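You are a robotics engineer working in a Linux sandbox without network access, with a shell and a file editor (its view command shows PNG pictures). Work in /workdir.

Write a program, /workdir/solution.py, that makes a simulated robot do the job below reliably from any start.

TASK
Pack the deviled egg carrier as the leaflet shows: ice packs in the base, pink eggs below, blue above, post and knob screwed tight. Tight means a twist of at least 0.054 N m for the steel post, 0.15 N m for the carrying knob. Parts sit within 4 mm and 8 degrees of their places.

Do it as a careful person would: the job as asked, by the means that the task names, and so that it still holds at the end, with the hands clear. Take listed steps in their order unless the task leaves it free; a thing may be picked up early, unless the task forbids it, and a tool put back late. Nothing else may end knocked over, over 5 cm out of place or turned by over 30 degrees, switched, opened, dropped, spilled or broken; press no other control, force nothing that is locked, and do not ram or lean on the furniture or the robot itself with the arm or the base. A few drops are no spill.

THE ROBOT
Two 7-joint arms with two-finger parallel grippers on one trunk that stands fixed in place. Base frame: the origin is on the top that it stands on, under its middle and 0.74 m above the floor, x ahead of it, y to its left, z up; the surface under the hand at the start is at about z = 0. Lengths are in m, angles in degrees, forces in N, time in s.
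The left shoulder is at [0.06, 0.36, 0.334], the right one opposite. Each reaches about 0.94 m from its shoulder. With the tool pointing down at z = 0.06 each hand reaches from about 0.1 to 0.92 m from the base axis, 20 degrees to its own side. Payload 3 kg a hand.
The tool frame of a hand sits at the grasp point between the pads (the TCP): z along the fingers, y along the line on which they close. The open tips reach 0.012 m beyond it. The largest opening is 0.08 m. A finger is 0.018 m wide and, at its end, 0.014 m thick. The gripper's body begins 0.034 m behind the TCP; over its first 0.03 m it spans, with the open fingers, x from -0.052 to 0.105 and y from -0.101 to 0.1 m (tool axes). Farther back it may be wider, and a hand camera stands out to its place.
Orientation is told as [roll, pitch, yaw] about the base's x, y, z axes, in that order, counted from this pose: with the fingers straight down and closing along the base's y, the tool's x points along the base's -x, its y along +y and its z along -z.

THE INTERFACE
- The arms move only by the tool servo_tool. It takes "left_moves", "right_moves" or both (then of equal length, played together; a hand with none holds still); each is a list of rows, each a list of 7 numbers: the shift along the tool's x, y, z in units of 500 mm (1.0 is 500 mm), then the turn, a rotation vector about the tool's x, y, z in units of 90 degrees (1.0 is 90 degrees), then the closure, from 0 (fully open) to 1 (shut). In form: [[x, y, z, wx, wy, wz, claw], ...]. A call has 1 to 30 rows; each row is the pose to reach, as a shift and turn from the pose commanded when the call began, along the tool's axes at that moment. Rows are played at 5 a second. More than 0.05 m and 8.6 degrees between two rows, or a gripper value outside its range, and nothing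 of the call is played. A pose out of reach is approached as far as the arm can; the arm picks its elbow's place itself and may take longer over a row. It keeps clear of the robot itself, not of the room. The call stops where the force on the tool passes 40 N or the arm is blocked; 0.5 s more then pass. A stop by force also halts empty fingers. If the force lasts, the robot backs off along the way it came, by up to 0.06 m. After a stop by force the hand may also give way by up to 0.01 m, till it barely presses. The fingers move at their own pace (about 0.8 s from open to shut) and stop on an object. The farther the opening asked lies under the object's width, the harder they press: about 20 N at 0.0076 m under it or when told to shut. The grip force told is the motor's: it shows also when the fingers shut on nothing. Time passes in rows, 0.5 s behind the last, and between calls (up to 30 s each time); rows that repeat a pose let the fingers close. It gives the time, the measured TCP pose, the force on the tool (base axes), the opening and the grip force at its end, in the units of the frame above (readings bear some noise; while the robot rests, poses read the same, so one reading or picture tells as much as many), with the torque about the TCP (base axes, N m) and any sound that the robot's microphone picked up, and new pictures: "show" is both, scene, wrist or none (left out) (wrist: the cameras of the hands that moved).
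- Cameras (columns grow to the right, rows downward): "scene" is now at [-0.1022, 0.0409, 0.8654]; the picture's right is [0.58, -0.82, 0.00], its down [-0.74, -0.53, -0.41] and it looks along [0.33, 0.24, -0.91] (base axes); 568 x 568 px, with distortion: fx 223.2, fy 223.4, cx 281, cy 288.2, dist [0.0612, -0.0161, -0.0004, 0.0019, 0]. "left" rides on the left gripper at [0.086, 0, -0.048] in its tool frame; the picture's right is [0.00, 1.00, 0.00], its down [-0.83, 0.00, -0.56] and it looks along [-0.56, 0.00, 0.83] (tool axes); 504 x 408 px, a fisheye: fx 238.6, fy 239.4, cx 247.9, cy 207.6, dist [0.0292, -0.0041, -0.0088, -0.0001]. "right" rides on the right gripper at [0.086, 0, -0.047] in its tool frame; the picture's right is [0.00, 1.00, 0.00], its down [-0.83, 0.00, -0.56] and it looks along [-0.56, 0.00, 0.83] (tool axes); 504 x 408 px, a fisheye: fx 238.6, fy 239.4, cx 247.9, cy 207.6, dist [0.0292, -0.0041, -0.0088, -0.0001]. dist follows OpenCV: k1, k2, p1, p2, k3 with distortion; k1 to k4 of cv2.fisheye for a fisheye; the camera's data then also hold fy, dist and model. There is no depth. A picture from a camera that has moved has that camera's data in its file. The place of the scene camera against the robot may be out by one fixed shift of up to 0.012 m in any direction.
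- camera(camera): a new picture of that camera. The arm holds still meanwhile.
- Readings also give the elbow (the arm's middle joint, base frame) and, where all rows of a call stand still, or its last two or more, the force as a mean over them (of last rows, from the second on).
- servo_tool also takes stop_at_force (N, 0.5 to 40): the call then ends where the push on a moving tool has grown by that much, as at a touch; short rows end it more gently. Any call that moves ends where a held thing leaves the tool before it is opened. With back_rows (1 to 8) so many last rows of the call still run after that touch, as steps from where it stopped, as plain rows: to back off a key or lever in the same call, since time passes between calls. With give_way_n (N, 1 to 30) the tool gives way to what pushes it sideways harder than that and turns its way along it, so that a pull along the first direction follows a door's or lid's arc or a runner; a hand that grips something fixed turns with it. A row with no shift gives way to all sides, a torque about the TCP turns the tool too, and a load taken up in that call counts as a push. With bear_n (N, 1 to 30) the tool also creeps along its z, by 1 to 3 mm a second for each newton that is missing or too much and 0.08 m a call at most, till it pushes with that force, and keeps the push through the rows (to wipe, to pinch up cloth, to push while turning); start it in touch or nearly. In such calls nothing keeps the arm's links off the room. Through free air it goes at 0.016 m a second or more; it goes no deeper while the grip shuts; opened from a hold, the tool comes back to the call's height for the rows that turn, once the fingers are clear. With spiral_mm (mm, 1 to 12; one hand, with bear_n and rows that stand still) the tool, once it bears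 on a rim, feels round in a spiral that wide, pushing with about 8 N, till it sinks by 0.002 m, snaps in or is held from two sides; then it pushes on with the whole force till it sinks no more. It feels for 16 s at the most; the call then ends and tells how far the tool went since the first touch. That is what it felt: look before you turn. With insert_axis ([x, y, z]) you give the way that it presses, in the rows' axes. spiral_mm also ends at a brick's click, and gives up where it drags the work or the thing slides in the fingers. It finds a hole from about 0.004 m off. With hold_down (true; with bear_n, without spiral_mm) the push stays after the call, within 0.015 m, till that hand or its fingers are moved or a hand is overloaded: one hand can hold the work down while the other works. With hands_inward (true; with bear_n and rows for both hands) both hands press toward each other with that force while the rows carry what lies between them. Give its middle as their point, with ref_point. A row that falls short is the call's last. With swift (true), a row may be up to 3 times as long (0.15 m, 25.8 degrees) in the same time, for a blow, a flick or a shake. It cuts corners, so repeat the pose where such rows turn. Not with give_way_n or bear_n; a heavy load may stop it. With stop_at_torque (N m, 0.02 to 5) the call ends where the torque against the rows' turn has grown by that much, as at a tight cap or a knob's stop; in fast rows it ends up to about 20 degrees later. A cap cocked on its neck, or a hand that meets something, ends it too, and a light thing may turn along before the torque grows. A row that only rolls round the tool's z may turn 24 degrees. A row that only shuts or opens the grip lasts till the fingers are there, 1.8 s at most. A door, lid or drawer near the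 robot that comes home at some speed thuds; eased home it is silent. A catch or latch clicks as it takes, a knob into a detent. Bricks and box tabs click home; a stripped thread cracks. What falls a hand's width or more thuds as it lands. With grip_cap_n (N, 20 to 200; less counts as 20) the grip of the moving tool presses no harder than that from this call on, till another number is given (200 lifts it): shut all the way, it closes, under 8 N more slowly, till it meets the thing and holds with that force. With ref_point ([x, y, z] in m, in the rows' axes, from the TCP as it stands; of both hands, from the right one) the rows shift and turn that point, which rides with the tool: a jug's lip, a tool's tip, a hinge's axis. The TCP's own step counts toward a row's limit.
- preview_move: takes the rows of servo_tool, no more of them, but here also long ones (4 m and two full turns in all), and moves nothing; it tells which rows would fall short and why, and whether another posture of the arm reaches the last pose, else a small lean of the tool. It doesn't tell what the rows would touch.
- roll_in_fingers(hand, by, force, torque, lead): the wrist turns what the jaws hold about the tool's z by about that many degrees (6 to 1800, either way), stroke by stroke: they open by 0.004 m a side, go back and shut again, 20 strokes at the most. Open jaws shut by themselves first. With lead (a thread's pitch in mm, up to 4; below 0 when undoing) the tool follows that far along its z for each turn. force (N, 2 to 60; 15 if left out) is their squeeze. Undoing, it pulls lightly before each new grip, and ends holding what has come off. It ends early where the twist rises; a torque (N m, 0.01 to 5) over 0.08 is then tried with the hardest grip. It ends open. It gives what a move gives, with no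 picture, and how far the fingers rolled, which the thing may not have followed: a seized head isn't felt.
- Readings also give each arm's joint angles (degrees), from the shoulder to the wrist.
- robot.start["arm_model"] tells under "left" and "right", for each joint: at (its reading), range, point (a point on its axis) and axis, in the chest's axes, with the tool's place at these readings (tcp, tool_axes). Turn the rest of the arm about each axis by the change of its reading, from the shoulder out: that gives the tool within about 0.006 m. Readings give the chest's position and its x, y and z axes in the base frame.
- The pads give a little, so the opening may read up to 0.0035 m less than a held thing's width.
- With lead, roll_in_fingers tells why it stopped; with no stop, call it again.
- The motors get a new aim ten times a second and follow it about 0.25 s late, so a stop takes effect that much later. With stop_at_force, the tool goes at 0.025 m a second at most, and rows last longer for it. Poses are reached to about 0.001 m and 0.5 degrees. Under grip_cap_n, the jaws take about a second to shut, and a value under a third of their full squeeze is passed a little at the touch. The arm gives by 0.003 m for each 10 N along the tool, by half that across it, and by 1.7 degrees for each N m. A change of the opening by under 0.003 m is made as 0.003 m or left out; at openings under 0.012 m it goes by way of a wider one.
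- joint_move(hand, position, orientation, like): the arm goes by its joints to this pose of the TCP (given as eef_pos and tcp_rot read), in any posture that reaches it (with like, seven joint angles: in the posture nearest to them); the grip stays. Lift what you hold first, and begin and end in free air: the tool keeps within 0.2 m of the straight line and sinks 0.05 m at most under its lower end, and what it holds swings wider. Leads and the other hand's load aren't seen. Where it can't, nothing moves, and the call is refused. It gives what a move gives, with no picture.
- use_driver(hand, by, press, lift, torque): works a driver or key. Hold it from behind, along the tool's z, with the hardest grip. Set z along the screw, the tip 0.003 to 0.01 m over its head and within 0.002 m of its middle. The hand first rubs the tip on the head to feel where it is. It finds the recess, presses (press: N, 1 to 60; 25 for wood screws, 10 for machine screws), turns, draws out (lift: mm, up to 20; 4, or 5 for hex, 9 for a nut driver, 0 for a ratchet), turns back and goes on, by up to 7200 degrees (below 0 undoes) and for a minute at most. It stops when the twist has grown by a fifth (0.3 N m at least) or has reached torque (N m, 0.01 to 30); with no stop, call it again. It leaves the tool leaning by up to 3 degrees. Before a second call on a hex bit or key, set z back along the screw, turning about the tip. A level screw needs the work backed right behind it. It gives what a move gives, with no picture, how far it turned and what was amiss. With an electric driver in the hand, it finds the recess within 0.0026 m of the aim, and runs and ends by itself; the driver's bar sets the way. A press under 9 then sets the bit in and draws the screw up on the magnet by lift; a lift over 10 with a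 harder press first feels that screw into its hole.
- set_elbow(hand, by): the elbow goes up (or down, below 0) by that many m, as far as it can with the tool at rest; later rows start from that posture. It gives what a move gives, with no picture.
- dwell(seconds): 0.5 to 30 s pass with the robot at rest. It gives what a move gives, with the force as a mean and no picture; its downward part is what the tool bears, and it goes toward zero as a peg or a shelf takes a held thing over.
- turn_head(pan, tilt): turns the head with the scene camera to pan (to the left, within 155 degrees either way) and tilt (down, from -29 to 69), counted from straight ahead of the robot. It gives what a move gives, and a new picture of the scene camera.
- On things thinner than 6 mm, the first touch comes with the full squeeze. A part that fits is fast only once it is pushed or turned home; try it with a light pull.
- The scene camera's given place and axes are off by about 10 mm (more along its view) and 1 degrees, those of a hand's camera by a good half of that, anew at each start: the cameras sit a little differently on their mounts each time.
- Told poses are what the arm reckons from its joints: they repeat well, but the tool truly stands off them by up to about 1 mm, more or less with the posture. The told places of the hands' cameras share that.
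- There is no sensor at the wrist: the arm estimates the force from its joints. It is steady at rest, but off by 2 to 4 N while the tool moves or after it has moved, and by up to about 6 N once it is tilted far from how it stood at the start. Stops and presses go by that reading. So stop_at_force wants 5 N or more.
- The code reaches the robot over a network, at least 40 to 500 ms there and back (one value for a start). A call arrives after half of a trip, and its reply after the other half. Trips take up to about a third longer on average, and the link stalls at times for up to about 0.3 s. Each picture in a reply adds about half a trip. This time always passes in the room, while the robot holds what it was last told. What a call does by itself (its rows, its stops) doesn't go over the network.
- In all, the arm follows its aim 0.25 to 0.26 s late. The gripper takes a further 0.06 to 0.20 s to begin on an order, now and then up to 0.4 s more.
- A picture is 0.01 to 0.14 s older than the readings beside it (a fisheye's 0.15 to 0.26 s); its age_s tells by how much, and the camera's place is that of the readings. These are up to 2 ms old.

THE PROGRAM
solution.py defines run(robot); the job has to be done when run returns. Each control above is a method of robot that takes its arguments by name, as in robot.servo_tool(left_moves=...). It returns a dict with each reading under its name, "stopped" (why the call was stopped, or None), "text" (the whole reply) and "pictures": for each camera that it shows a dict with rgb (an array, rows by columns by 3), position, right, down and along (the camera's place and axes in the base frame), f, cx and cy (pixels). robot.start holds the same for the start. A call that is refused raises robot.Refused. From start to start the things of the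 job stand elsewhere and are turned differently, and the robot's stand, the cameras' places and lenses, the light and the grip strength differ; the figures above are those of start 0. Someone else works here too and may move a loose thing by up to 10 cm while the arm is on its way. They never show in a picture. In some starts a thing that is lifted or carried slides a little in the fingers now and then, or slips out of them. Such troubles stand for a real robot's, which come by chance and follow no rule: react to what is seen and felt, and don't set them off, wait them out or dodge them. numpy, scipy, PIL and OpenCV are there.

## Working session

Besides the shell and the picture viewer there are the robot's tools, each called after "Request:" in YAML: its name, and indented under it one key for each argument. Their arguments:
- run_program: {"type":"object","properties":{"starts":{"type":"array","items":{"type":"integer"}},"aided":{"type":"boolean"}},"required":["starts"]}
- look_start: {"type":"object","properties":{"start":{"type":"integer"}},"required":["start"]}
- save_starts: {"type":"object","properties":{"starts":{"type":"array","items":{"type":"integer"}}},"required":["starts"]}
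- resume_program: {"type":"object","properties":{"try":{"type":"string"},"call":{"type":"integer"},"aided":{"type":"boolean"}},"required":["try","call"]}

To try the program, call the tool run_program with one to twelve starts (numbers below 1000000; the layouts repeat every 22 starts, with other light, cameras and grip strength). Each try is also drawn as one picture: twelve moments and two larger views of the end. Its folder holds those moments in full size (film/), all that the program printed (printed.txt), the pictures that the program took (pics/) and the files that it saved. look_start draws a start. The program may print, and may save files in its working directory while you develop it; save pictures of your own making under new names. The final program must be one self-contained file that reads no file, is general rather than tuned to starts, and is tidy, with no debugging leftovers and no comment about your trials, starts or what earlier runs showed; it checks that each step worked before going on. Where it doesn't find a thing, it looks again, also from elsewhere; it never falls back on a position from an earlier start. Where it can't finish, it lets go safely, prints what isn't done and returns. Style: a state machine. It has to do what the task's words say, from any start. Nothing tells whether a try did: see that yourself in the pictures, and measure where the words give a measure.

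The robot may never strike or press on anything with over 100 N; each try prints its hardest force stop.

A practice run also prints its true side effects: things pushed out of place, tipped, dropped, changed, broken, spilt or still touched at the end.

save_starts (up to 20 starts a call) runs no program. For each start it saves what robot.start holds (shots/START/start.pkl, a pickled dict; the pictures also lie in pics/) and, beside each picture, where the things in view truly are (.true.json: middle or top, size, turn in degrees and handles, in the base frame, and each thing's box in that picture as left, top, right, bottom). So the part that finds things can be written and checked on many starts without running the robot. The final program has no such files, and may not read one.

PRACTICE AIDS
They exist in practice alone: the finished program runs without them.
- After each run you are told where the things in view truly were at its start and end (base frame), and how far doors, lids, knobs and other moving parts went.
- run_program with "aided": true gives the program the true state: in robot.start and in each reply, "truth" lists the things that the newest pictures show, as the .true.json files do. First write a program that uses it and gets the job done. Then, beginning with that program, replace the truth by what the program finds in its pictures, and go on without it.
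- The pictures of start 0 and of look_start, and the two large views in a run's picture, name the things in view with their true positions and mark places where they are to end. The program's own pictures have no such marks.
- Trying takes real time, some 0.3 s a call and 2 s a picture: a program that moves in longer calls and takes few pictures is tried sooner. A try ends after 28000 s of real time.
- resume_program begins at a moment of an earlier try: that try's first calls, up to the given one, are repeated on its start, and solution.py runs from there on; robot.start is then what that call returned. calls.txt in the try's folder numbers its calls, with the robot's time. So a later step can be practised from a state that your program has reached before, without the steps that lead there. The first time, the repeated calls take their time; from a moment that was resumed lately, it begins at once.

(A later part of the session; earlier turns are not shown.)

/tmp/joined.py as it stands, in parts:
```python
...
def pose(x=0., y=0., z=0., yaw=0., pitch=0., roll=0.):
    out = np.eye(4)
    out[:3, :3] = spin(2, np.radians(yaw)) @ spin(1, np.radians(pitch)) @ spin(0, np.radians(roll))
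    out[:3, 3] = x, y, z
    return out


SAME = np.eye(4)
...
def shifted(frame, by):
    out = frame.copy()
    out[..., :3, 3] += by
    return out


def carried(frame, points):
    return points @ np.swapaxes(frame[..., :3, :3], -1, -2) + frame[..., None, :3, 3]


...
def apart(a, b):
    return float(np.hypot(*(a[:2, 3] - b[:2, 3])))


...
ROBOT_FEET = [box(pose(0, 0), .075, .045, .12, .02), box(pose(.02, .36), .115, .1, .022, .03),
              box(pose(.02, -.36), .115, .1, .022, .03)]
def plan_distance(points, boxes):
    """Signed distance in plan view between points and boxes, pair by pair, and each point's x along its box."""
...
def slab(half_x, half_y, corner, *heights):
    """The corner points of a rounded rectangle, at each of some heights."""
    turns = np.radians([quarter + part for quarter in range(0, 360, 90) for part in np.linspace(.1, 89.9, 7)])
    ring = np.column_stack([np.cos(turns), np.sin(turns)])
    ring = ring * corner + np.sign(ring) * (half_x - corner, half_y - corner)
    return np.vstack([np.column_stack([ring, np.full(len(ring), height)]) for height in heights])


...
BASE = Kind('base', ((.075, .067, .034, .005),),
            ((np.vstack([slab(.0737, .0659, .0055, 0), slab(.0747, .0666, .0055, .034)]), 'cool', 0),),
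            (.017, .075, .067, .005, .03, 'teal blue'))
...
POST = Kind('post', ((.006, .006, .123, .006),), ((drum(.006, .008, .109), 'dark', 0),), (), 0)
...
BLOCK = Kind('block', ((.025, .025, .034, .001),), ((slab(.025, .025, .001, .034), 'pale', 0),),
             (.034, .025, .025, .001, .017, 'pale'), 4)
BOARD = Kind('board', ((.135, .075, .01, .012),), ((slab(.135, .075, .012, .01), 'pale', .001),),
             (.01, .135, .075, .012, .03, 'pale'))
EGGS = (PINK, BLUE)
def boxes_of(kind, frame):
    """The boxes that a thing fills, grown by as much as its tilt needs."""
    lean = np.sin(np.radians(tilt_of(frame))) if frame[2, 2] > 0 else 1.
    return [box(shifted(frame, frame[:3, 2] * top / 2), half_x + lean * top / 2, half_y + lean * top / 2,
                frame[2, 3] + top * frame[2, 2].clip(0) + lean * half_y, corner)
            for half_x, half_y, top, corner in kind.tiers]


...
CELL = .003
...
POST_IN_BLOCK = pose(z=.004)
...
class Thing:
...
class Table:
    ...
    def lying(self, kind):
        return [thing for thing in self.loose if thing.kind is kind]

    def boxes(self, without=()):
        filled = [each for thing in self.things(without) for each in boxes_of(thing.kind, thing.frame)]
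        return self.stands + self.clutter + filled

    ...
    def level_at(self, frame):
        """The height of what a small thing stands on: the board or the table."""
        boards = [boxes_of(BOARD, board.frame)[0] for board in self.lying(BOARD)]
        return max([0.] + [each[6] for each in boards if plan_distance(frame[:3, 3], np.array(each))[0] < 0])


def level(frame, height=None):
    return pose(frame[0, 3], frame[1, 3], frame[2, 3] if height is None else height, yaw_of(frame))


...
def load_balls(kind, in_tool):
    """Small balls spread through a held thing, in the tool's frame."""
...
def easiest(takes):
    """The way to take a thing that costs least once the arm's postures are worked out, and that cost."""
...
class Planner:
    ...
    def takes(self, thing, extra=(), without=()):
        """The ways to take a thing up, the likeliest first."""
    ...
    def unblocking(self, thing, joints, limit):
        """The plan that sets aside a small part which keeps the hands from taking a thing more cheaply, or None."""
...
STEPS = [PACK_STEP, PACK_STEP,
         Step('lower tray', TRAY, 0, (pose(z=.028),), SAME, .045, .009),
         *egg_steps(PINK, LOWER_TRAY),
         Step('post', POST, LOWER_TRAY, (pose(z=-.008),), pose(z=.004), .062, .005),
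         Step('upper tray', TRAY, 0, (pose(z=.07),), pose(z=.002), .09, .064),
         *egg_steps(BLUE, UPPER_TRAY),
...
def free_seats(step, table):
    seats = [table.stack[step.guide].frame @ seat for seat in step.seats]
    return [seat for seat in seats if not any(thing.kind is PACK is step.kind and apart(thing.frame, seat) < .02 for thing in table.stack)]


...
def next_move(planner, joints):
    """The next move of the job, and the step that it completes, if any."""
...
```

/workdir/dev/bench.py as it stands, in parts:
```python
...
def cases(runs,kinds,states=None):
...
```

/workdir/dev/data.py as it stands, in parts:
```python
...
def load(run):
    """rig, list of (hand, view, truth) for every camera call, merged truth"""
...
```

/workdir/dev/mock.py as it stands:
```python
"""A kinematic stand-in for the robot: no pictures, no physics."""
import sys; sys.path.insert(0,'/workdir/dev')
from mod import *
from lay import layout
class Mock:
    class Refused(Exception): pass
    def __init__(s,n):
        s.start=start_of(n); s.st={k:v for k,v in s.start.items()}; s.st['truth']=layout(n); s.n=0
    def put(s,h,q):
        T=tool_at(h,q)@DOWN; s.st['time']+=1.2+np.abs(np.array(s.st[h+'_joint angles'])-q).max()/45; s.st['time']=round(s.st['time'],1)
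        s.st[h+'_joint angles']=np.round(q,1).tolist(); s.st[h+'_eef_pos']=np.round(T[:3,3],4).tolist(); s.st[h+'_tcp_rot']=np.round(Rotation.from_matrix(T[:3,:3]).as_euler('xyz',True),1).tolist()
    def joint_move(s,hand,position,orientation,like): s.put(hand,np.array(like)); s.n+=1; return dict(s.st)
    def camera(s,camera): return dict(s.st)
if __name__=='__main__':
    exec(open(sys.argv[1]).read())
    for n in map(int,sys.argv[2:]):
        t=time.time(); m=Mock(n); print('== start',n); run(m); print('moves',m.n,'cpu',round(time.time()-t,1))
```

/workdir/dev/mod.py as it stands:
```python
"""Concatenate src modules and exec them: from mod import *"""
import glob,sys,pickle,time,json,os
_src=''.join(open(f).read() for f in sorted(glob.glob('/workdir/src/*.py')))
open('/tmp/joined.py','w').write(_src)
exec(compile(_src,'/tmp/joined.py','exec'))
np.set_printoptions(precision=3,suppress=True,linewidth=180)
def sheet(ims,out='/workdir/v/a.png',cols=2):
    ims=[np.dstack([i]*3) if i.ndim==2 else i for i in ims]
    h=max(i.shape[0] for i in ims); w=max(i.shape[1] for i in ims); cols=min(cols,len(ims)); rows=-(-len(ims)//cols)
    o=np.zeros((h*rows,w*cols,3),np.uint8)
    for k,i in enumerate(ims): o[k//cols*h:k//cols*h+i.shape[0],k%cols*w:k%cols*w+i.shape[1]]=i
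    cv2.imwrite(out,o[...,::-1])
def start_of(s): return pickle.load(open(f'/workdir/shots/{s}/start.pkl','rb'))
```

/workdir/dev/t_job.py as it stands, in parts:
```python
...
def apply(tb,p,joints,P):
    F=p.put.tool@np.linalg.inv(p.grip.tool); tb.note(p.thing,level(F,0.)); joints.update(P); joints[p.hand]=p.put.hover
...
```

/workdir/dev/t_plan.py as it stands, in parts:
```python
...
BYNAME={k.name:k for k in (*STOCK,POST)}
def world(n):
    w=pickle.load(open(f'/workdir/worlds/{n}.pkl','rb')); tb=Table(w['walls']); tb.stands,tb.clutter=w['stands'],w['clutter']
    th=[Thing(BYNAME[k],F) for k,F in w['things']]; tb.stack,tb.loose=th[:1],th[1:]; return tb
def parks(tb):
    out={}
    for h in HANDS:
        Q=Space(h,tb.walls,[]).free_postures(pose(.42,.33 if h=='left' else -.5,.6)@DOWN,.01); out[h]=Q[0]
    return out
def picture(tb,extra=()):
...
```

View /workdir/runs/049_start334/film.png

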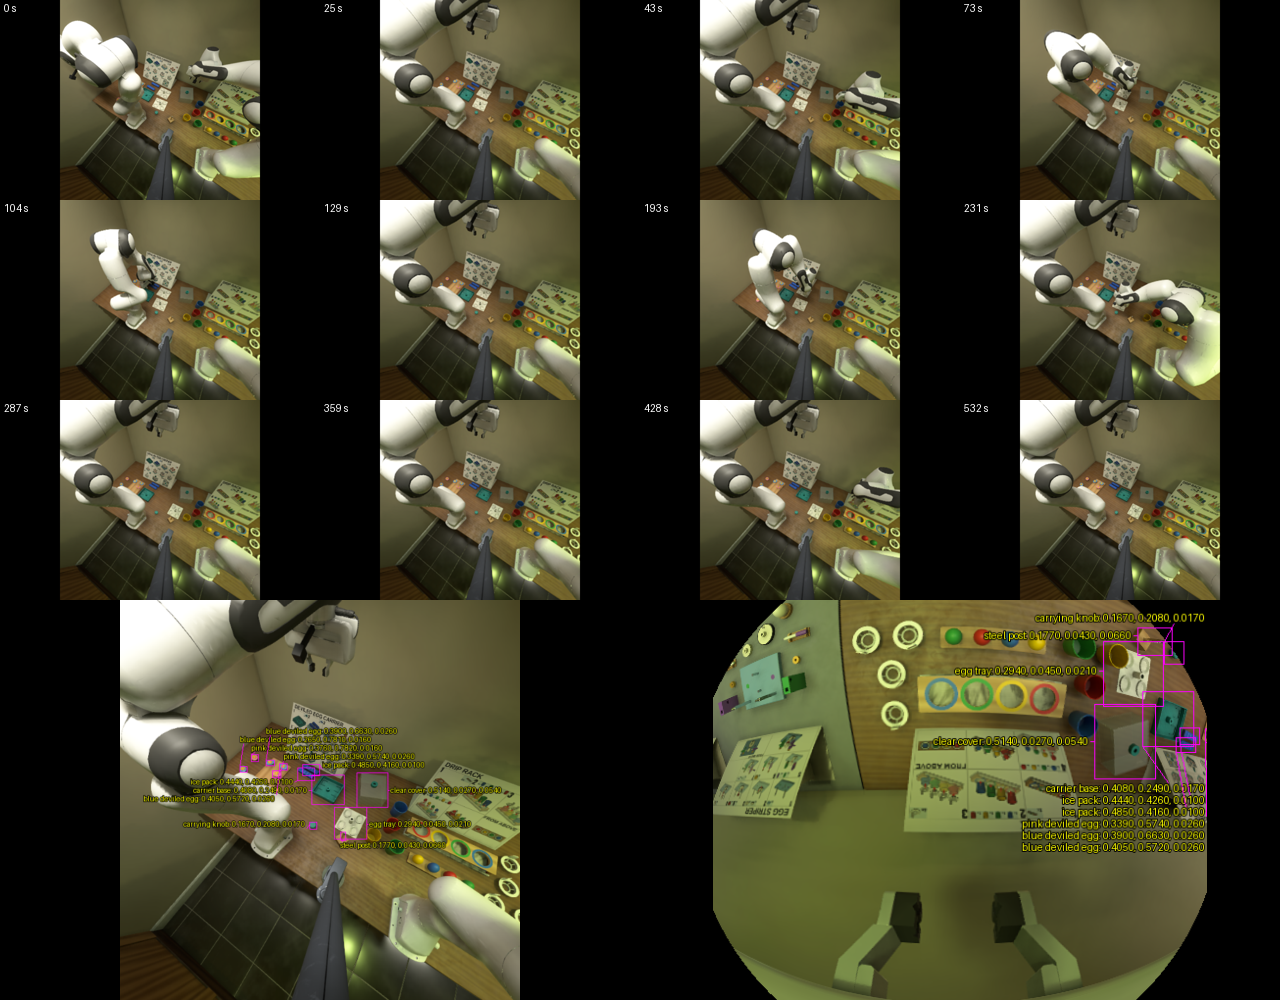

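```bash
cd /workdir && python3 dev/calls.py runs/049_start334 43 52; cat dev/pics.py | head -30; cat dev/events.py; ls runs/049_start334 runs/049_start334/pics | head -40
```

```text
"""pics.py RUN:call[,call] ... : the pictures of camera calls as a sheet"""
import sys; sys.path.insert(0,'/workdir/dev')
from fits import *
out=[]
for a in sys.argv[1:]:
    run,cs=a.split(':'); log=getlog(run)
    lo,hi=map(int,cs.split('-')) if '-' in cs else (None,None)
    for i in (range(lo,hi+1) if lo is not None else map(int,cs.split(','))):
        if log[i][0]=='camera':
            im=np.array(next(iter(log[i][2]['pictures'].values()))['rgb']).copy(); cv2.putText(im,f'{run} c{i}',(3,14),0,.5,(255,255,0)); out.append(im)
sheet(out,cols=3)
"""events.py RUNGLOB: sounds, stops and slips in the logs"""
import sys, glob, pickle, re, os, numpy as np
for run in sorted(sum((glob.glob('/workdir/runs/' + p) for p in sys.argv[1].split(',')), [])):
    if not os.path.exists(run + '/log.pkl'): continue
    log = pickle.load(open(run + '/log.pkl', 'rb'))
    for i, (name, k, r) in enumerate(log):
        if isinstance(r, str): print(run[-12:], i, 'REFUSED', r[:100]); continue
        if not i: continue
        h = k.get('hand') or ('left' if 'left_moves' in k else 'right')
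        odd = [x[:110] for x in r['text'].split('\n') if re.search('sound|thud|crack|click|heard', x)]
        if 'left the tool' in (r.get('stopped') or ''): odd.append('LEFT w%.1f g%.1f' % (r[h + '_gripper_width'] * 1000, r[h + '_grip_force']))
        if odd: print(run[-12:], i, name[:5], 'z', r[h + '_eef_pos'][2], odd)
runs/049_start334:
calls.txt
dev.pkl
film
film.png
log.pkl
notes.txt
pics
printed.txt
solution.py

runs/049_start334/pics:
000_left.json
000_left.png
000_right.json
000_right.png
000_scene.json
000_scene.png
005_left.json
005_left.png
007_left.json
007_left.png
010_left.json
010_left.png
012_left.json
012_left.png
015_left.json
015_left.png
017_left.json
017_left.png
021_right.json
021_right.png
024_right.json
024_right.png
026_right.json
026_right.png
029_right.json
029_right.png
031_right.json
031_right.pngTraceback (most recent call last):
  File "/workdir/dev/calls.py", line 16, in <module>
    if __name__=='__main__': show(getlog(sys.argv[1]),int(sys.argv[2]),int(sys.argv[3]))
                                  ~~~~~~^^^^^^^^^^^^^
  File "/workdir/dev/calls.py", line 4, in getlog
    def getlog(a): return pickle.load(open(rundir(a)+'/log.pkl','rb'))
                                           ~~~~~~^^^
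  File "/workdir/dev/calls.py", line 3, in rundir
    def rundir(a): return sorted(glob.glob(f'/workdir/runs/*{a}'))[-1]
                          ~~~~~~~~~~~~~~~~~~~~~~~~~~~~~~~~~~~~~~~~^^^^
IndexError: list index out of range
```

```bash
cd /workdir && python3 dev/calls.py 049_start334 43 52; python3 dev/pics.py 049_start334:43-70; ls -t v | head -3; grep -n "def sheet" -A8 dev/*.py | head -12
```

```text
43 cam
44 92 servo l 1r [0, 0, 0] w41  p [461.9, 239.7, 165.0] [0.1, 0.0, 134.9] F [-1.5, 2.0, 0.4] w41.0 g0.0  
45 98 joint l  p [419.7, 484.4, 94.2] [0.0, 14.8, 85.7] F [0.2, 2.1, 3.1] w41.0 g0.0  
46 cam
47 100 joint l  p [418.8, 475.4, 55.7] [0.0, 14.9, 85.6] F [-0.7, 2.3, 2.9] w41.0 g0.1  
48 102 servo l 5r [0, 0, 35] w41 stop7.0 p [418.4, 470.3, 34.2] [-0.1, 14.9, 85.2] F [-0.2, 2.8, 2.8] w41.0 g0.3 stopped in row 2 (left hand): the force on the tool changed by as much 
49 103 servo l 4r [0, 0, 13] w41 stop7.0 p [418.4, 470.4, 34.2] [-0.1, 14.9, 85.2] F [-0.4, 1.7, 1.9] w41.0 g0.1 stopped in row 1 (left hand): the force on the tool changed by as much 
50 104 servo l 1r [0, 0, 0] w51  p [418.4, 470.4, 34.2] [0.0, 14.9, 85.2] F [-0.4, 1.5, 0.9] w51.0 g0.0  
51 106 servo l 3r [0, 0, -40] w51 stop14.0 p [418.4, 480.0, 72.5] [0.0, 14.9, 85.2] F [0.3, 1.6, 1.2] w51.0 g0.0  
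52 109 joint l  p [126.5, 715.7, 314.3] [0.0, 31.8, 134.7] F [0.0, 3.2, 2.8] w51.0 g0.0  
a.png
up.png
f0.png
dev/cam.py:43:def sheet(ims,out,cols=2):
dev/cam.py-44-    h=max(i.shape[0] for i in ims); w=max(i.shape[1] for i in ims); cols=min(cols,len(ims)); rows=-(-len(ims)//cols)
dev/cam.py-45-    o=np.zeros((h*rows,w*cols,3),np.uint8)
dev/cam.py-46-    for k,i in enumerate(ims): o[k//cols*h:k//cols*h+i.shape[0],k%cols*w:k%cols*w+i.shape[1]]=i
dev/cam.py-47-    cv2.imwrite(out,o[...,::-1])
--
dev/mod.py:7:def sheet(ims,out='/workdir/v/a.png',cols=2):
dev/mod.py-8-    ims=[np.dstack([i]*3) if i.ndim==2 else i for i in ims]
dev/mod.py-9-    h=max(i.shape[0] for i in ims); w=max(i.shape[1] for i in ims); cols=min(cols,len(ims)); rows=-(-len(ims)//cols)
dev/mod.py-10-    o=np.zeros((h*rows,w*cols,3),np.uint8)
dev/mod.py-11-    for k,i in enumerate(ims): o[k//cols*h:k//cols*h+i.shape[0],k%cols*w:k%cols*w+i.shape[1]]=i
dev/mod.py-12-    cv2.imwrite(out,o[...,::-1])
```

View /workdir/v/a.png

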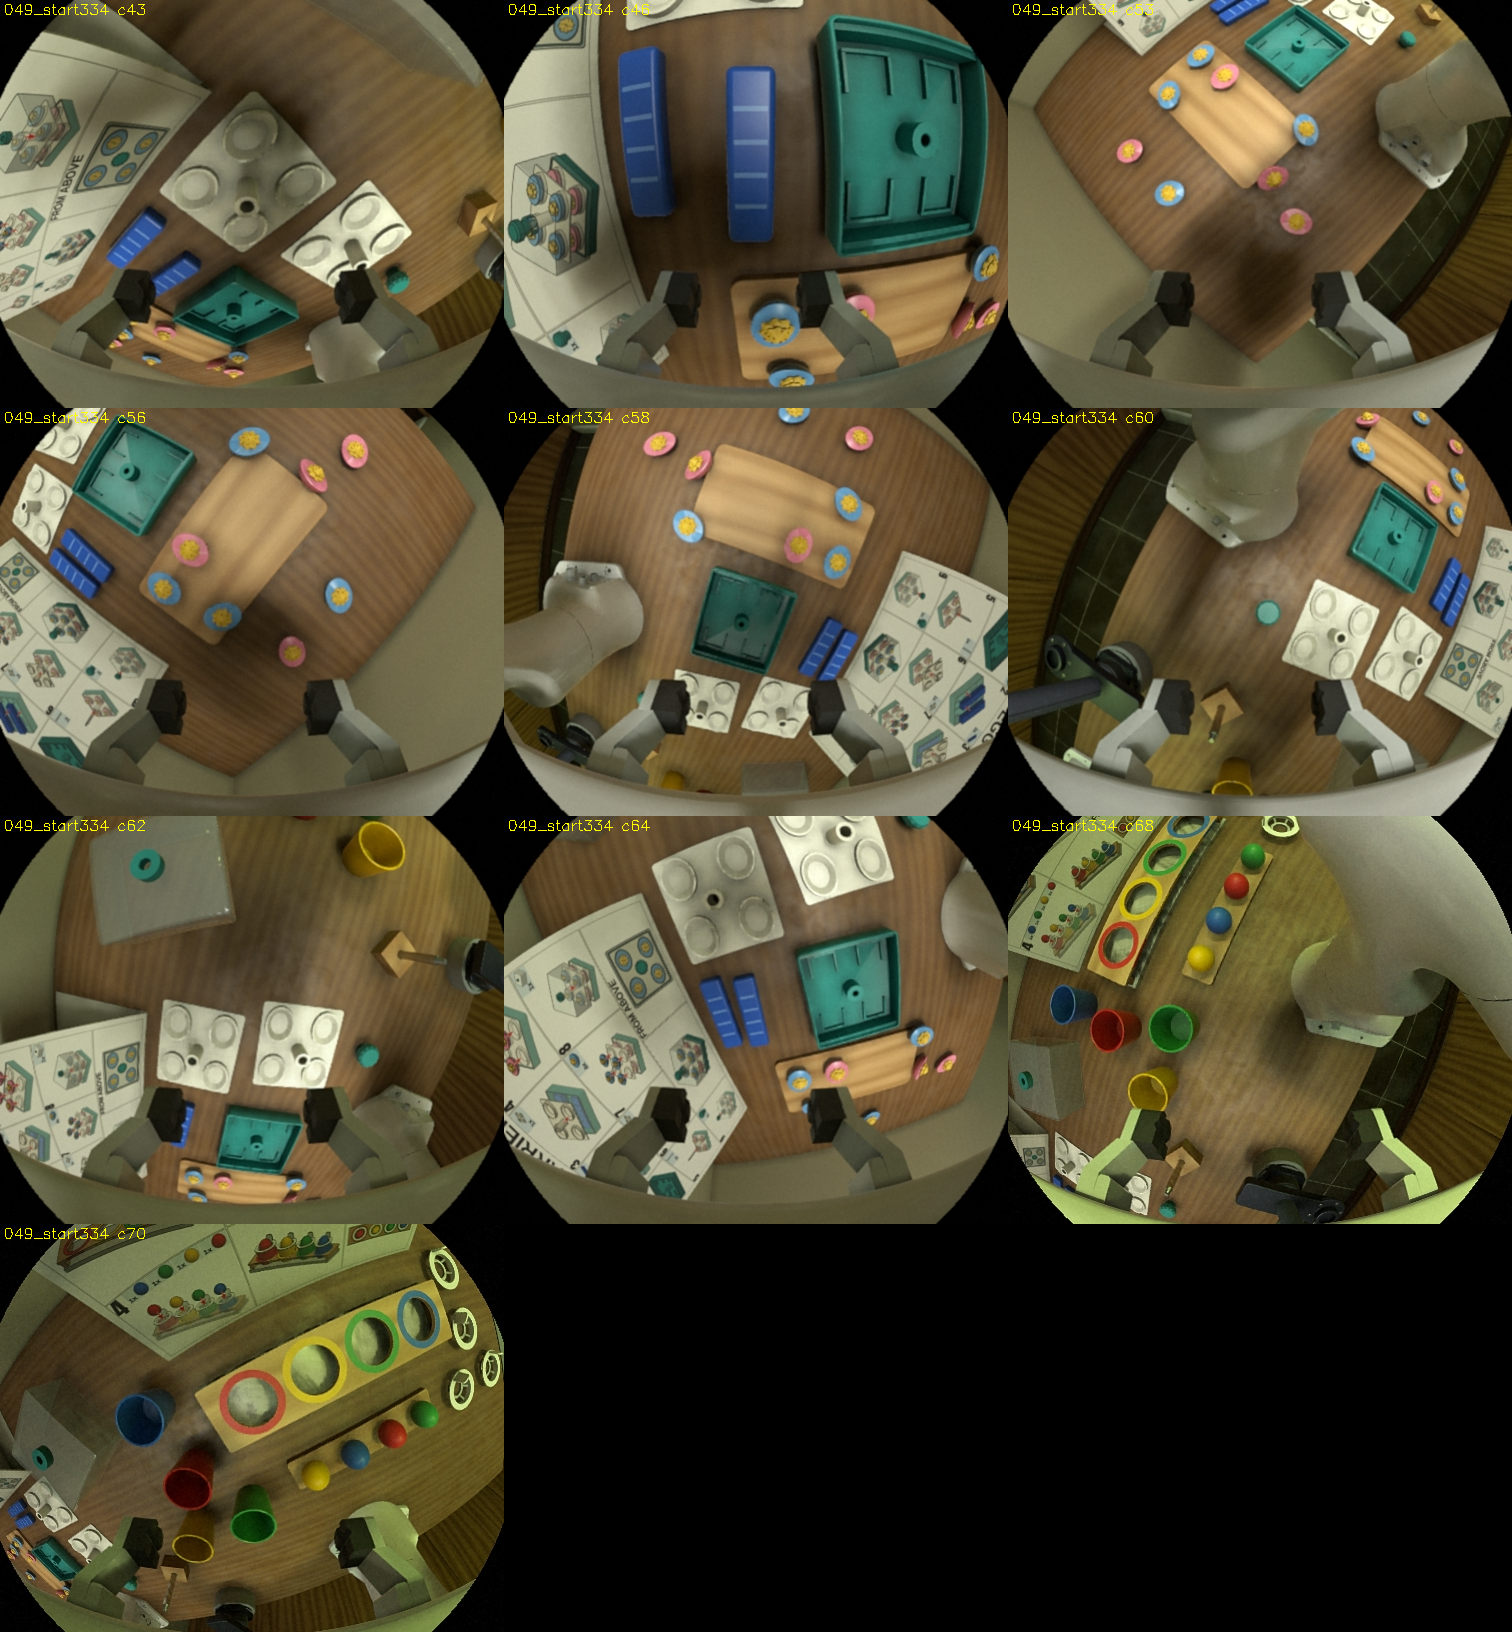

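```bash
cd /workdir && for d in runs/04[0-9]_*; do if [ -f $d/notes.txt ]; then n=$(grep -c PLAN $d/notes.txt); t=$(awk '/PLAN/{k++} /trouble|not found/{printf "[%d]%s; ", k, substr($0, index($0,"s  ")+3, 60)}' $d/notes.txt); [ $n -gt 3 ] && echo "${d#runs/} n=$n $t" | cut -c1-330; fi; done
```

```text
042_start0 n=23 [10]trouble in take: the pink egg is not where it was; [14]trouble in check: the upper tray does not sit right; [19]trouble in take: the blue egg has slipped out of the fingers; [22]trouble in check: the cover does not sit right; [23]trouble in put: the cover does not go down into its place; [23]not found: base, 
042_start1 n=10 [4]trouble in press: an ice pack stays caught on an edge; [5]trouble in press: an ice pack stays caught on an edge; [6]trouble in press: an ice pack stays caught on an edge; [7]trouble in press: an ice pack stays caught on an edge; [8]trouble in press: an ice pack stays caught on an edge; [9]trouble in press: an 
042_start13 n=12 [6]trouble in press: an ice pack stays caught on an edge; [7]trouble in press: an ice pack stays caught on an edge; [8]trouble in press: an ice pack stays caught on an edge; [9]trouble in press: an ice pack stays caught on an edge; [10]trouble in press: an ice pack stays caught on an edge; [11]trouble in press: 
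042_start17 n=22 [10]trouble in take: the pink egg has slipped out of the fingers; [15]trouble in take: the tray is not where it was; [19]trouble in check: the blue egg does not sit right; [22]trouble in check: the base is not where it was; [22]not found: base, cover; [22]not found: base, cover; [22]trouble in survey: the base i
042_start18 n=17 [17]trouble in check: the base is not where it was; [17]not found: base, cover; [17]not found: base, cover; [17]trouble in survey: the base is not to be found; [17]not found: base, cover; [17]not found: base, cover; [17]trouble in survey: the base is not to be found; [17]not found: base, cover; [17]not found: ba
042_start2 n=11 [5]trouble in press: an ice pack stays caught on an edge; [6]trouble in press: an ice pack stays caught on an edge; [7]trouble in press: an ice pack stays caught on an edge; [8]trouble in press: an ice pack stays caught on an edge; [9]trouble in press: an ice pack stays caught on an edge; [10]trouble in press: an
042_start20 n=20 [20]trouble in check: the base is not where it was; [20]not found: base, cover; [20]not found: base, cover; [20]trouble in survey: the base is not to be found; [20]not found: base, cover; [20]not found: base, cover; [20]trouble in survey: the base is not to be found; [20]not found: base, cover; [20]not found: ba
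042_start3 n=20 [19]trouble in check: the cover does not sit right; [20]trouble in put: the cover does not go down into its place; [20]not found: base, cover; [20]not found: base, cover; [20]trouble in survey: the base is not to be found; [20]not found: base, cover; [20]not found: base, cover; [20]trouble in survey: the base is 
042_start7 n=20 [9]trouble in take: the fingers did not close on the pink egg; [13]trouble in take: the block is not where it was; [20]trouble in check: the base is not where it was; [20]not found: base, cover; [20]not found: base, cover; [20]trouble in survey: the base is not to be found; [20]not found: base, cover; [20]not fou
042_start8 n=8 [2]trouble in take: the fingers did not close on the ice pack; [3]trouble in take: the fingers did not close on the ice pack; [4]trouble in take: the fingers did not close on the ice pack; [5]trouble in take: the fingers did not close on the ice pack; [6]trouble in take: the fingers did not close on the ice pack; 
044_start0 n=21 [8]trouble in take: the pink egg has slipped out of the fingers; 
044_start1 n=20 
044_start13 n=25 [11]trouble in put: the left arm finds no free way; [20]trouble in take: the blue egg has slipped out of the fingers; [23]trouble in take: the cover is not where it was; 
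044_start17 n=24 [4]trouble in take: the blue egg has slipped out of the fingers; [20]trouble in take: the blue egg has slipped out of the fingers; 
044_start18 n=20 [10]trouble in take: the pink egg has slipped out of the fingers; 
044_start2 n=23 [1]trouble in take: the ice pack has slipped out of the fingers; [3]trouble in put: the left arm was stopped on its way: stopped; [3]trouble in recover: the ice pack has slipped out of the fing; [4]trouble in take: the fingers did not get down to the grip; 
044_start20 n=23 
044_start3 n=21 
044_start5 n=20 [7]trouble in take: the pink egg has slipped out of the fingers; [11]trouble in take: the pink egg is not where it was; 
044_start8 n=20 
048_start190 n=23 [7]trouble in put: the left arm was stopped on its way: stopped; [7]trouble in recover: the tray has slipped out of the fingers; [7]not found: tray; [7]not found: tray; [8]trouble in take: the tray has slipped out of the fingers; [15]trouble in take: the tray is not where it was; 
048_start261 n=21 [4]trouble in take: the base has slipped out of the fingers; 
049_start334 n=5 [1]trouble in take: the fingers did not get down to the grip; [4]trouble in take: the base has slipped out of the fingers; [5]trouble in choose: no way is found to bring the ice pack to ; [5]trouble in choose: no way is found to bring the ice pack to ; [5]trouble in choose: no way is found to bring the ice pack 
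049_start358 n=20 
049_start381 n=22 [21]trouble in take: the knob is not where it was; 
049_start405 n=21 
049_start428 n=21 [15]trouble in take: the blue egg is not where it was; 
049_start451 n=21 [3]trouble in put: the left arm was stopped on its way: stopped; [3]trouble in recover: the ice pack has slipped out of the fing; 
049_start474 n=22 
```

```bash
cd /workdir && cat dev/t_plan.py dev/mock2.py dev/resume.py dev/qlib.py | cut -c1-220; ls worlds | head -30
```

```text
import sys; sys.path.insert(0,'/workdir/dev')
from mod import *
BYNAME={k.name:k for k in (*STOCK,POST)}
def world(n):
    w=pickle.load(open(f'/workdir/worlds/{n}.pkl','rb')); tb=Table(w['walls']); tb.stands,tb.clutter=w['stands'],w['clutter']
    th=[Thing(BYNAME[k],F) for k,F in w['things']]; tb.stack,tb.loose=th[:1],th[1:]; return tb
def parks(tb):
    out={}
    for h in HANDS:
        Q=Space(h,tb.walls,[]).free_postures(pose(.42,.33 if h=='left' else -.5,.6)@DOWN,.01); out[h]=Q[0]
    return out
def picture(tb,extra=()):
    xs,ys=np.arange(0,tb.walls[0],CELL),np.arange(-.35,tb.walls[1],CELL); im=np.full((len(xs),len(ys),3),40,np.uint8)
    def draw(b,col):
        P=carried(pose(b[0],b[1],0,np.degrees(b[2])),slab(b[3],b[4],max(b[5],1e-4),0)); cv2.polylines(im,[np.int32(np.c_[(ys[-1]-P[:,1])/CELL,(xs[-1]-P[:,0])/CELL]*16)],True,col,1,cv2.LINE_AA,4)
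    for b in ROBOT_FEET+tb.stands+tb.clutter: draw(b,(130,130,130))
    for t in tb.things():
        for b in boxes_of(t.kind,t.frame): draw(b,{PINK:(255,120,160),BLUE:(90,160,255),BASE:(0,255,200)}.get(t.kind,(230,230,230)))
    for b in extra: draw(b,(255,255,0))
    return im
if __name__=='__main__':
    ims=[]
    for n in range(22):
        tb=world(n); t=time.time(); W=work_places(tb); print(n,tb.base.frame[:2,3],round(time.time()-t,1),[(F[:2,3].round(2).tolist(),[b.kind.name for b in B]) for F,B in W[:1]])
        if W and apart(W[0][0],tb.base.frame)>0: ims.append(picture(tb,boxes_of(BASE,W[0][0]))); cv2.putText(ims[-1],str(n),(3,15),0,.5,(255,255,0))
    sheet(ims,cols=4)
"""Kinematic mock of the whole job: perception is stubbed, the fingers stop at the planned width."""
import sys; sys.path.insert(0,'/workdir/dev')
import mod,traceback,os
import numpy as np
dice=np.random.default_rng(1); FAULT=float(os.environ.get('FAULT',0))
from t_plan import *
from mock import Mock
class M(Mock):
    packer=None
    def camera(s,camera): return dict(s.st)
    def dwell(s,seconds): return dict(s.st)
    def servo_tool(s,left_moves=None,right_moves=None,**k):
        h='left' if left_moves else 'right'; rows=left_moves or right_moves; assert len(rows)<=30; q=np.array(s.st[h+'_joint angles']); T0=tool_at(h,q); last=np.zeros(7)
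        for r in np.array(rows):
            assert np.linalg.norm(r[:3]-last[:3])*.5<=.05 and np.linalg.norm(r[3:6]-last[3:6])*90<=(24 if not r[3:5].any() else 8.6) and 0<=r[6]<=1; last=r
            D=np.eye(4); D[:3,3]=r[:3]*.5; D[:3,:3]=Rotation.from_rotvec(r[3:6]*np.pi/2).as_matrix(); n=nearest_posture(h,T0@D,q)
            if n is None: print('   servo out of reach'); break
            q=n
        s.put(h,q); w=(1-r[6])*.08; p=s.packer; wd=p.plan.grip.width if p.plan else 0; egg=p.plan and p.plan.thing.kind in EGGS
        names=[f.name for f in traceback.extract_stack()]
        if 'screw' in names: wd=HANDLING[p.table.stack[-1].kind].grips[0].width; egg=False
        if 'square_up' in names: wd=.0215; egg=False
        if 'press' in names: wd=0; egg=False
        s.st[h+'_gripper_width']=w if egg else max(w,wd); s.st[h+'_grip_force']=max(0,(wd-w)*550); s.n+=1
        if dice.random()<FAULT and 'stop_at_force' not in k: s.st[h+'_gripper_width']=0.
        return dict(s.st,stopped=None)
    def roll_in_fingers(s,hand,**k): return dict(s.st,stopped='the twist at the wrist rose',**{'fingers rolled':dice.choice([1.,400.])})
def fake_stock(views,table):
    if not table.stack: w=world(N); table.stands,table.clutter,table.stack,table.loose,table.walls=w.stands,w.clutter,w.stack,w.loose,w.walls
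    return []
class V:
    def aim(s): pass
mod.take_stock=fake_stock; mod.calibrate=lambda *a:999; mod.shared_details=lambda v:0; mod.learn_wood=lambda v:None; mod.find_walls=lambda v:world(N).walls
mod.sighted=lambda thing,*a,**k:None if dice.random()<FAULT*3 else thing.frame@pose(yaw=dice.normal()*(2 if thing.kind is TRAY else .1)); mod.Rig.view_of=lambda *a:V()
if __name__=='__main__':
  for N in map(int,sys.argv[1:]):
    t=time.time(); m=M(N); m.st['stopped']=None; p=m.packer=Packer(m); out=[]; p.say=lambda w:out.append(w); p.run()
    print(N,'calls',m.n,'sim',m.st['time'],'cpu',round(time.time()-t),[w for w in out if w.startswith(('trouble','not ','the carrier'))][:30],flush=True)
"""resume.py RUN TIME [STOP_AT] [probe file]: builds a solution that goes on from the last choose at or before that sim time."""
import sys,pickle,glob,os
d=sorted(glob.glob(f'/workdir/runs/*{sys.argv[1]}'))[-1]
t,s=[m for m in pickle.load(open(d+'/dev.pkl','rb'))['marks'] if m[0]<=float(sys.argv[2])+1][-1]
call=min((abs(float(l.split()[1])-t),-int(l.split()[0])) for l in open(d+'/calls.txt'))
os.system('/workdir/build.sh >/dev/null')
with open('/workdir/solution.py','a') as f:
    f.write(f'\nRESUME = {s!r}\n')
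    if len(sys.argv)>3: f.write(f'STOP_AT = {sys.argv[3]}\n')
    if len(sys.argv)>4: f.write(open(sys.argv[4]).read())
print('try',os.path.basename(d),'call',-call[1],'time',t,'stack',len(s['stack']))


def st(rig,h,tag=''):
    s=rig.state; print(tag,round(s['time']),np.round(np.array(s[h+'_eef_pos'])*1000,1).tolist(),'F',s[h+'_ft_force'],f"w{s[h+'_gripper_width']*1000:.1f} g{s[h+'_grip_force']}",(s['stopped'] or '')[:60])
def truths(rig,h,*names):
    T=rig.call('camera',camera=h)['truth']; return [t for t in T if any(n in t['name'] for n in names)]
def tp(t): return pose(*t['centre'][:2],t['foot_top_z'][0],t['yaw'])
def rel(rig,h,name):
    T=truths(rig,h,'base',name); b=[t for t in T if 'base' in t['name']][0]; B=tp(b)
    L=[t for t in T if name in t['name'] and np.hypot(*(np.array(t['centre'])-b['centre'])[:2])<.08]
    print('  base',b['centre'][:2],b['yaw'],[(((np.linalg.inv(B)@np.r_[t['centre'],1])[:3]*1000).round(0).tolist(),wrapped(t['yaw']-b['yaw'],180),t['tilt']) for t in L]); return B,L
0.pkl
1.pkl
10.pkl
11.pkl
12.pkl
13.pkl
14.pkl
15.pkl
16.pkl
17.pkl
18.pkl
19.pkl
2.pkl
20.pkl
21.pkl
3.pkl
4.pkl
5.pkl
6.pkl
7.pkl
8.pkl
9.pkl
```

```bash
cd /workdir && for d in runs/04[2-9]_*; do grep -B1 -A3 "trouble in take: the .* is not where" $d/notes.txt 2>/dev/null | grep PLAN | head -2 | cut -c1-80 | sed "s|^|${d#runs/} |"; done
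cat > dev/t_moved.py <<'E'
"""t_moved.py WORLDS: how often a thing that is moved by 2..10 cm can't be taken any more"""
import sys; sys.path.insert(0,'/workdir/dev')
from t_job import *
import copy
dice=np.random.default_rng(int(sys.argv[1]))
def gap_of(tb,thing):
    pts=np.vstack([carried(thing.frame,slab(*thing.kind.tiers[0][:2],thing.kind.tiers[0][3],0)),carried(thing.frame,load_balls(thing.kind,SAME)[:,:3])])
    skip=[thing]+([] if thing.kind not in EGGS else tb.lying(BOARD))+tb.lying(POST)*(thing.kind is BLOCK)
    B=np.array(ROBOT_FEET+tb.boxes(skip))
    g=plan_distance(pts[:,None],B)[0].min()
    return min(g,(tb.walls-pts[:,:2]).min(),pts[:,0].min()+.03)
def go(n):
    tb=world(n); P=parks(tb); pl=Planner(tb,P); joints=dict(P); cases=[]; tot={}
    while len(tb.stack)<=len(STEPS):
        p,step=next_move(pl,joints)
        if p is None: break
        th=p.thing if p.thing.kind is not POST else tb.lying(BLOCK)[0]
        if th.kind is not BASE:
          was,pw=th.frame,p.thing.frame
          for k in range(4 if th.kind in EGGS else 8):
            for _ in range(20):
                a=dice.uniform(0,6.283); r=dice.uniform(.02,.08)
                th.frame=shifted(level(was),(r*np.cos(a),r*np.sin(a),0))@pose(yaw=dice.normal()*10); th.frame[2,3]=tb.level_at(th.frame) if th.kind in EGGS else 0
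                if gap_of(tb,th)>.005: break
            else: continue
            if th is not p.thing: p.thing.frame=th.frame@POST_IN_BLOCK
            t=tot.setdefault(th.kind.name,[0,0]); t[0]+=1
            if easiest(pl.takes(p.thing))[0] is None and pl.unblocking(p.thing,joints,np.inf) is None:
                t[1]+=1; cases.append((n,copy.deepcopy([(x.kind.name,x.frame) for x in tb.loose]),[(x.kind.name,x.frame) for x in tb.stack],tb.loose.index(p.thing)))
          th.frame,p.thing.frame=was,pw
        apply(tb,p,joints,P)
        if step: p.thing.frame=min(free_seats(step,tb),key=lambda F:apart(F,p.thing.frame)); tb.loose.remove(p.thing); tb.stack.append(p.thing)
    print(n,tot,flush=True); pickle.dump(cases,open(f'/workdir/worlds/stuck{n}.pkl','wb'))
for n in map(int,sys.argv[1:]): go(n)
E
export OMP_NUM_THREADS=1 OPENBLAS_NUM_THREADS=1; (timeout 550 python3 dev/t_moved.py 0 1 2 3 4 5 6 7 8 9 10 > /tmp/m0.txt 2>&1 &  timeout 550 python3 dev/t_moved.py 11 12 13 14 15 16 17 18 19 20 21 > /tmp/m1.txt 2>&1; wait); cat /tmp/m0.txt /tmp/m1.txt
```

```text
042_start0  191   332 s  PLAN left pink egg at [0.31  0.766 0.   ] lean 0 width 0.041 cost 
042_start0  221   384 s  PLAN left pink egg at [ 0.363  0.755 -0.   ] lean 0 width 0.041 co
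042_start17  338   654 s  PLAN right tray at [ 0.216 -0.074 -0.   ] lean 12 width 0.021 cost
042_start17  370   702 s  PLAN right tray at [ 0.227 -0.131  0.   ] lean 12 width 0.021 cost
042_start7  307   542 s  PLAN right post at [ 0.436 -0.554  0.004] lean 0 width 0.011 cost 
042_start7  338   596 s  PLAN right post at [ 0.262 -0.171  0.004] lean 15 width 0.011 cost
044_start13  483   892 s  PLAN right cover at [ 0.406 -0.271 -0.   ] lean 0 width 0.031 cost
044_start13  518   954 s  PLAN right cover at [ 0.447 -0.301 -0.   ] lean 0 width 0.031 cost
044_start5  238   422 s  PLAN left pink egg at [0.049 0.216 0.   ] lean 55 width 0.053 cost
044_start5  269   472 s  PLAN left pink egg at [ 0.103  0.217 -0.   ] lean 45 width 0.054 c
048_start190  357   853 s  PLAN left tray at [0.36  0.277 0.   ] lean 12 width 0.020 cost 1.8
048_start190  387   934 s  PLAN left tray at [0.335 0.284 0.   ] lean 12 width 0.020 cost 1.8
049_start381  426   728 s  PLAN left knob at [ 0.159 -0.157 -0.   ] lean 12 width 0.037 cost 
049_start381  456   771 s  PLAN left knob at [ 0.218 -0.104 -0.   ] lean 0 width 0.037 cost 0
049_start428  307   572 s  PLAN left blue egg at [0.324 0.66  0.009] lean 0 width 0.041 cost 
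049_start428  337   622 s  PLAN left blue egg at [ 0.18   0.606 -0.   ] lean 15 width 0.041 c
0 {'ice pack': [16, 2], 'blue egg': [24, 0], 'tray': [16, 0], 'pink egg': [16, 0], 'block': [8, 0], 'cover': [7, 0], 'knob': [8, 0]}
1 {'ice pack': [24, 3], 'tray': [16, 0], 'pink egg': [16, 1], 'block': [8, 0], 'blue egg': [16, 0], 'cover': [8, 0], 'knob': [16, 0]}
2 {'ice pack': [24, 3], 'tray': [16, 0], 'pink egg': [20, 0], 'block': [8, 0], 'blue egg': [16, 0], 'cover': [7, 0], 'knob': [16, 0]}
3 {'ice pack': [23, 2], 'blue egg': [20, 0], 'tray': [24, 0], 'pink egg': [16, 0], 'block': [8, 0], 'cover': [8, 0], 'knob': [8, 0]}
4 {'ice pack': [24, 2], 'tray': [15, 0], 'pink egg': [16, 0], 'block': [8, 0], 'blue egg': [16, 0], 'cover': [7, 0], 'knob': [16, 0]}
5 {'ice pack': [16, 0], 'tray': [16, 0], 'pink egg': [16, 0], 'block': [8, 0], 'blue egg': [16, 0], 'cover': [8, 0], 'knob': [8, 1]}
6 {'ice pack': [24, 3], 'tray': [24, 0], 'pink egg': [16, 0], 'block': [8, 0], 'blue egg': [16, 1], 'cover': [8, 0], 'knob': [8, 0]}
7 {'ice pack': [24, 1], 'pink egg': [20, 0], 'blue egg': [20, 0], 'tray': [16, 0], 'block': [8, 0], 'cover': [8, 0], 'knob': [16, 0]}
8 {'ice pack': [24, 0], 'blue egg': [20, 0], 'tray': [16, 0], 'pink egg': [16, 0], 'block': [8, 0], 'cover': [8, 0], 'knob': [8, 2]}
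9 {'ice pack': [32, 3], 'blue egg': [20, 0], 'tray': [16, 0], 'pink egg': [16, 0], 'block': [8, 0], 'cover': [8, 0], 'knob': [8, 0]}
10 {'ice pack': [24, 5], 'tray': [16, 0], 'pink egg': [16, 0], 'block': [8, 0], 'blue egg': [16, 1], 'cover': [4, 0], 'knob': [16, 1]}
11 {'ice pack': [24, 2], 'tray': [16, 0], 'pink egg': [16, 0], 'block': [8, 0], 'blue egg': [16, 0], 'cover': [8, 0], 'knob': [16, 0]}
12 {'ice pack': [24, 2], 'blue egg': [24, 0], 'tray': [16, 0], 'pink egg': [16, 0], 'block': [8, 0], 'cover': [8, 0], 'knob': [8, 0]}
13 {'ice pack': [24, 0], 'blue egg': [24, 0], 'tray': [16, 0], 'pink egg': [20, 0], 'block': [8, 0], 'cover': [8, 0], 'knob': [8, 1]}
14 {'ice pack': [24, 1], 'tray': [16, 0], 'pink egg': [16, 0], 'block': [8, 0], 'blue egg': [16, 0], 'cover': [8, 0], 'knob': [16, 0]}
15 {'ice pack': [24, 1], 'tray': [24, 0], 'pink egg': [16, 0], 'block': [8, 0], 'blue egg': [16, 0], 'cover': [6, 0], 'knob': [16, 0]}
16 {'ice pack': [24, 4], 'tray': [24, 0], 'pink egg': [16, 0], 'block': [8, 0], 'blue egg': [16, 0], 'cover': [8, 0], 'knob': [8, 1]}
17 {'ice pack': [24, 4], 'blue egg': [24, 0], 'tray': [16, 0], 'pink egg': [20, 0], 'block': [8, 0], 'cover': [8, 0], 'knob': [16, 1]}
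18 {'ice pack': [24, 3], 'tray': [16, 0], 'pink egg': [16, 0], 'block': [8, 0], 'blue egg': [16, 0], 'cover': [8, 0], 'knob': [8, 0]}
19 {'ice pack': [24, 0], 'tray': [16, 0], 'pink egg': [16, 0], 'block': [8, 0], 'blue egg': [16, 0], 'cover': [8, 0], 'knob': [16, 0]}
20 {'ice pack': [24, 1], 'tray': [24, 0], 'pink egg': [20, 0], 'blue egg': [20, 0], 'block': [8, 0], 'cover': [8, 0], 'knob': [16, 0]}
21 {'ice pack': [24, 6], 'tray': [16, 0], 'pink egg': [16, 0], 'block': [8, 0], 'blue egg': [16, 0], 'cover': [8, 0], 'knob': [16, 0]}
```

```bash
cd /workdir && cat > dev/t_stuck.py <<'E'
import sys; sys.path.insert(0,'/workdir/dev')
from t_job import *
def cases():
    for n in range(22):
        for n,loose,stack,i in pickle.load(open(f'/workdir/worlds/stuck{n}.pkl','rb')):
            tb=world(n); tb.loose=[Thing(BYNAME[k],F) for k,F in loose]; tb.stack=[Thing(BYNAME[k],F) for k,F in stack]; yield n,tb,tb.loose[i]
if __name__=='__main__':
    ims=[]
    for k,(n,tb,th) in enumerate(cases()):
        im=picture(tb,boxes_of(th.kind,th.frame)); xs,ys=np.arange(0,tb.walls[0],CELL),np.arange(-.35,tb.walls[1],CELL)
        r,c=int((xs[-1]-th.frame[0,3])/CELL),int((ys[-1]-th.frame[1,3])/CELL)
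        im=np.pad(im,((75,75),(75,75),(0,0)))[r:r+150,c:c+150].copy(); cv2.putText(im,f'{k} w{n} {th.kind.name[:5]}',(2,12),0,.4,(0,255,0)); ims.append(np.pad(im,((1,1),(1,1),(0,0))))
    sheet(ims,cols=10); print(len(ims))
E
python3 dev/t_stuck.py
```

```text
58
```

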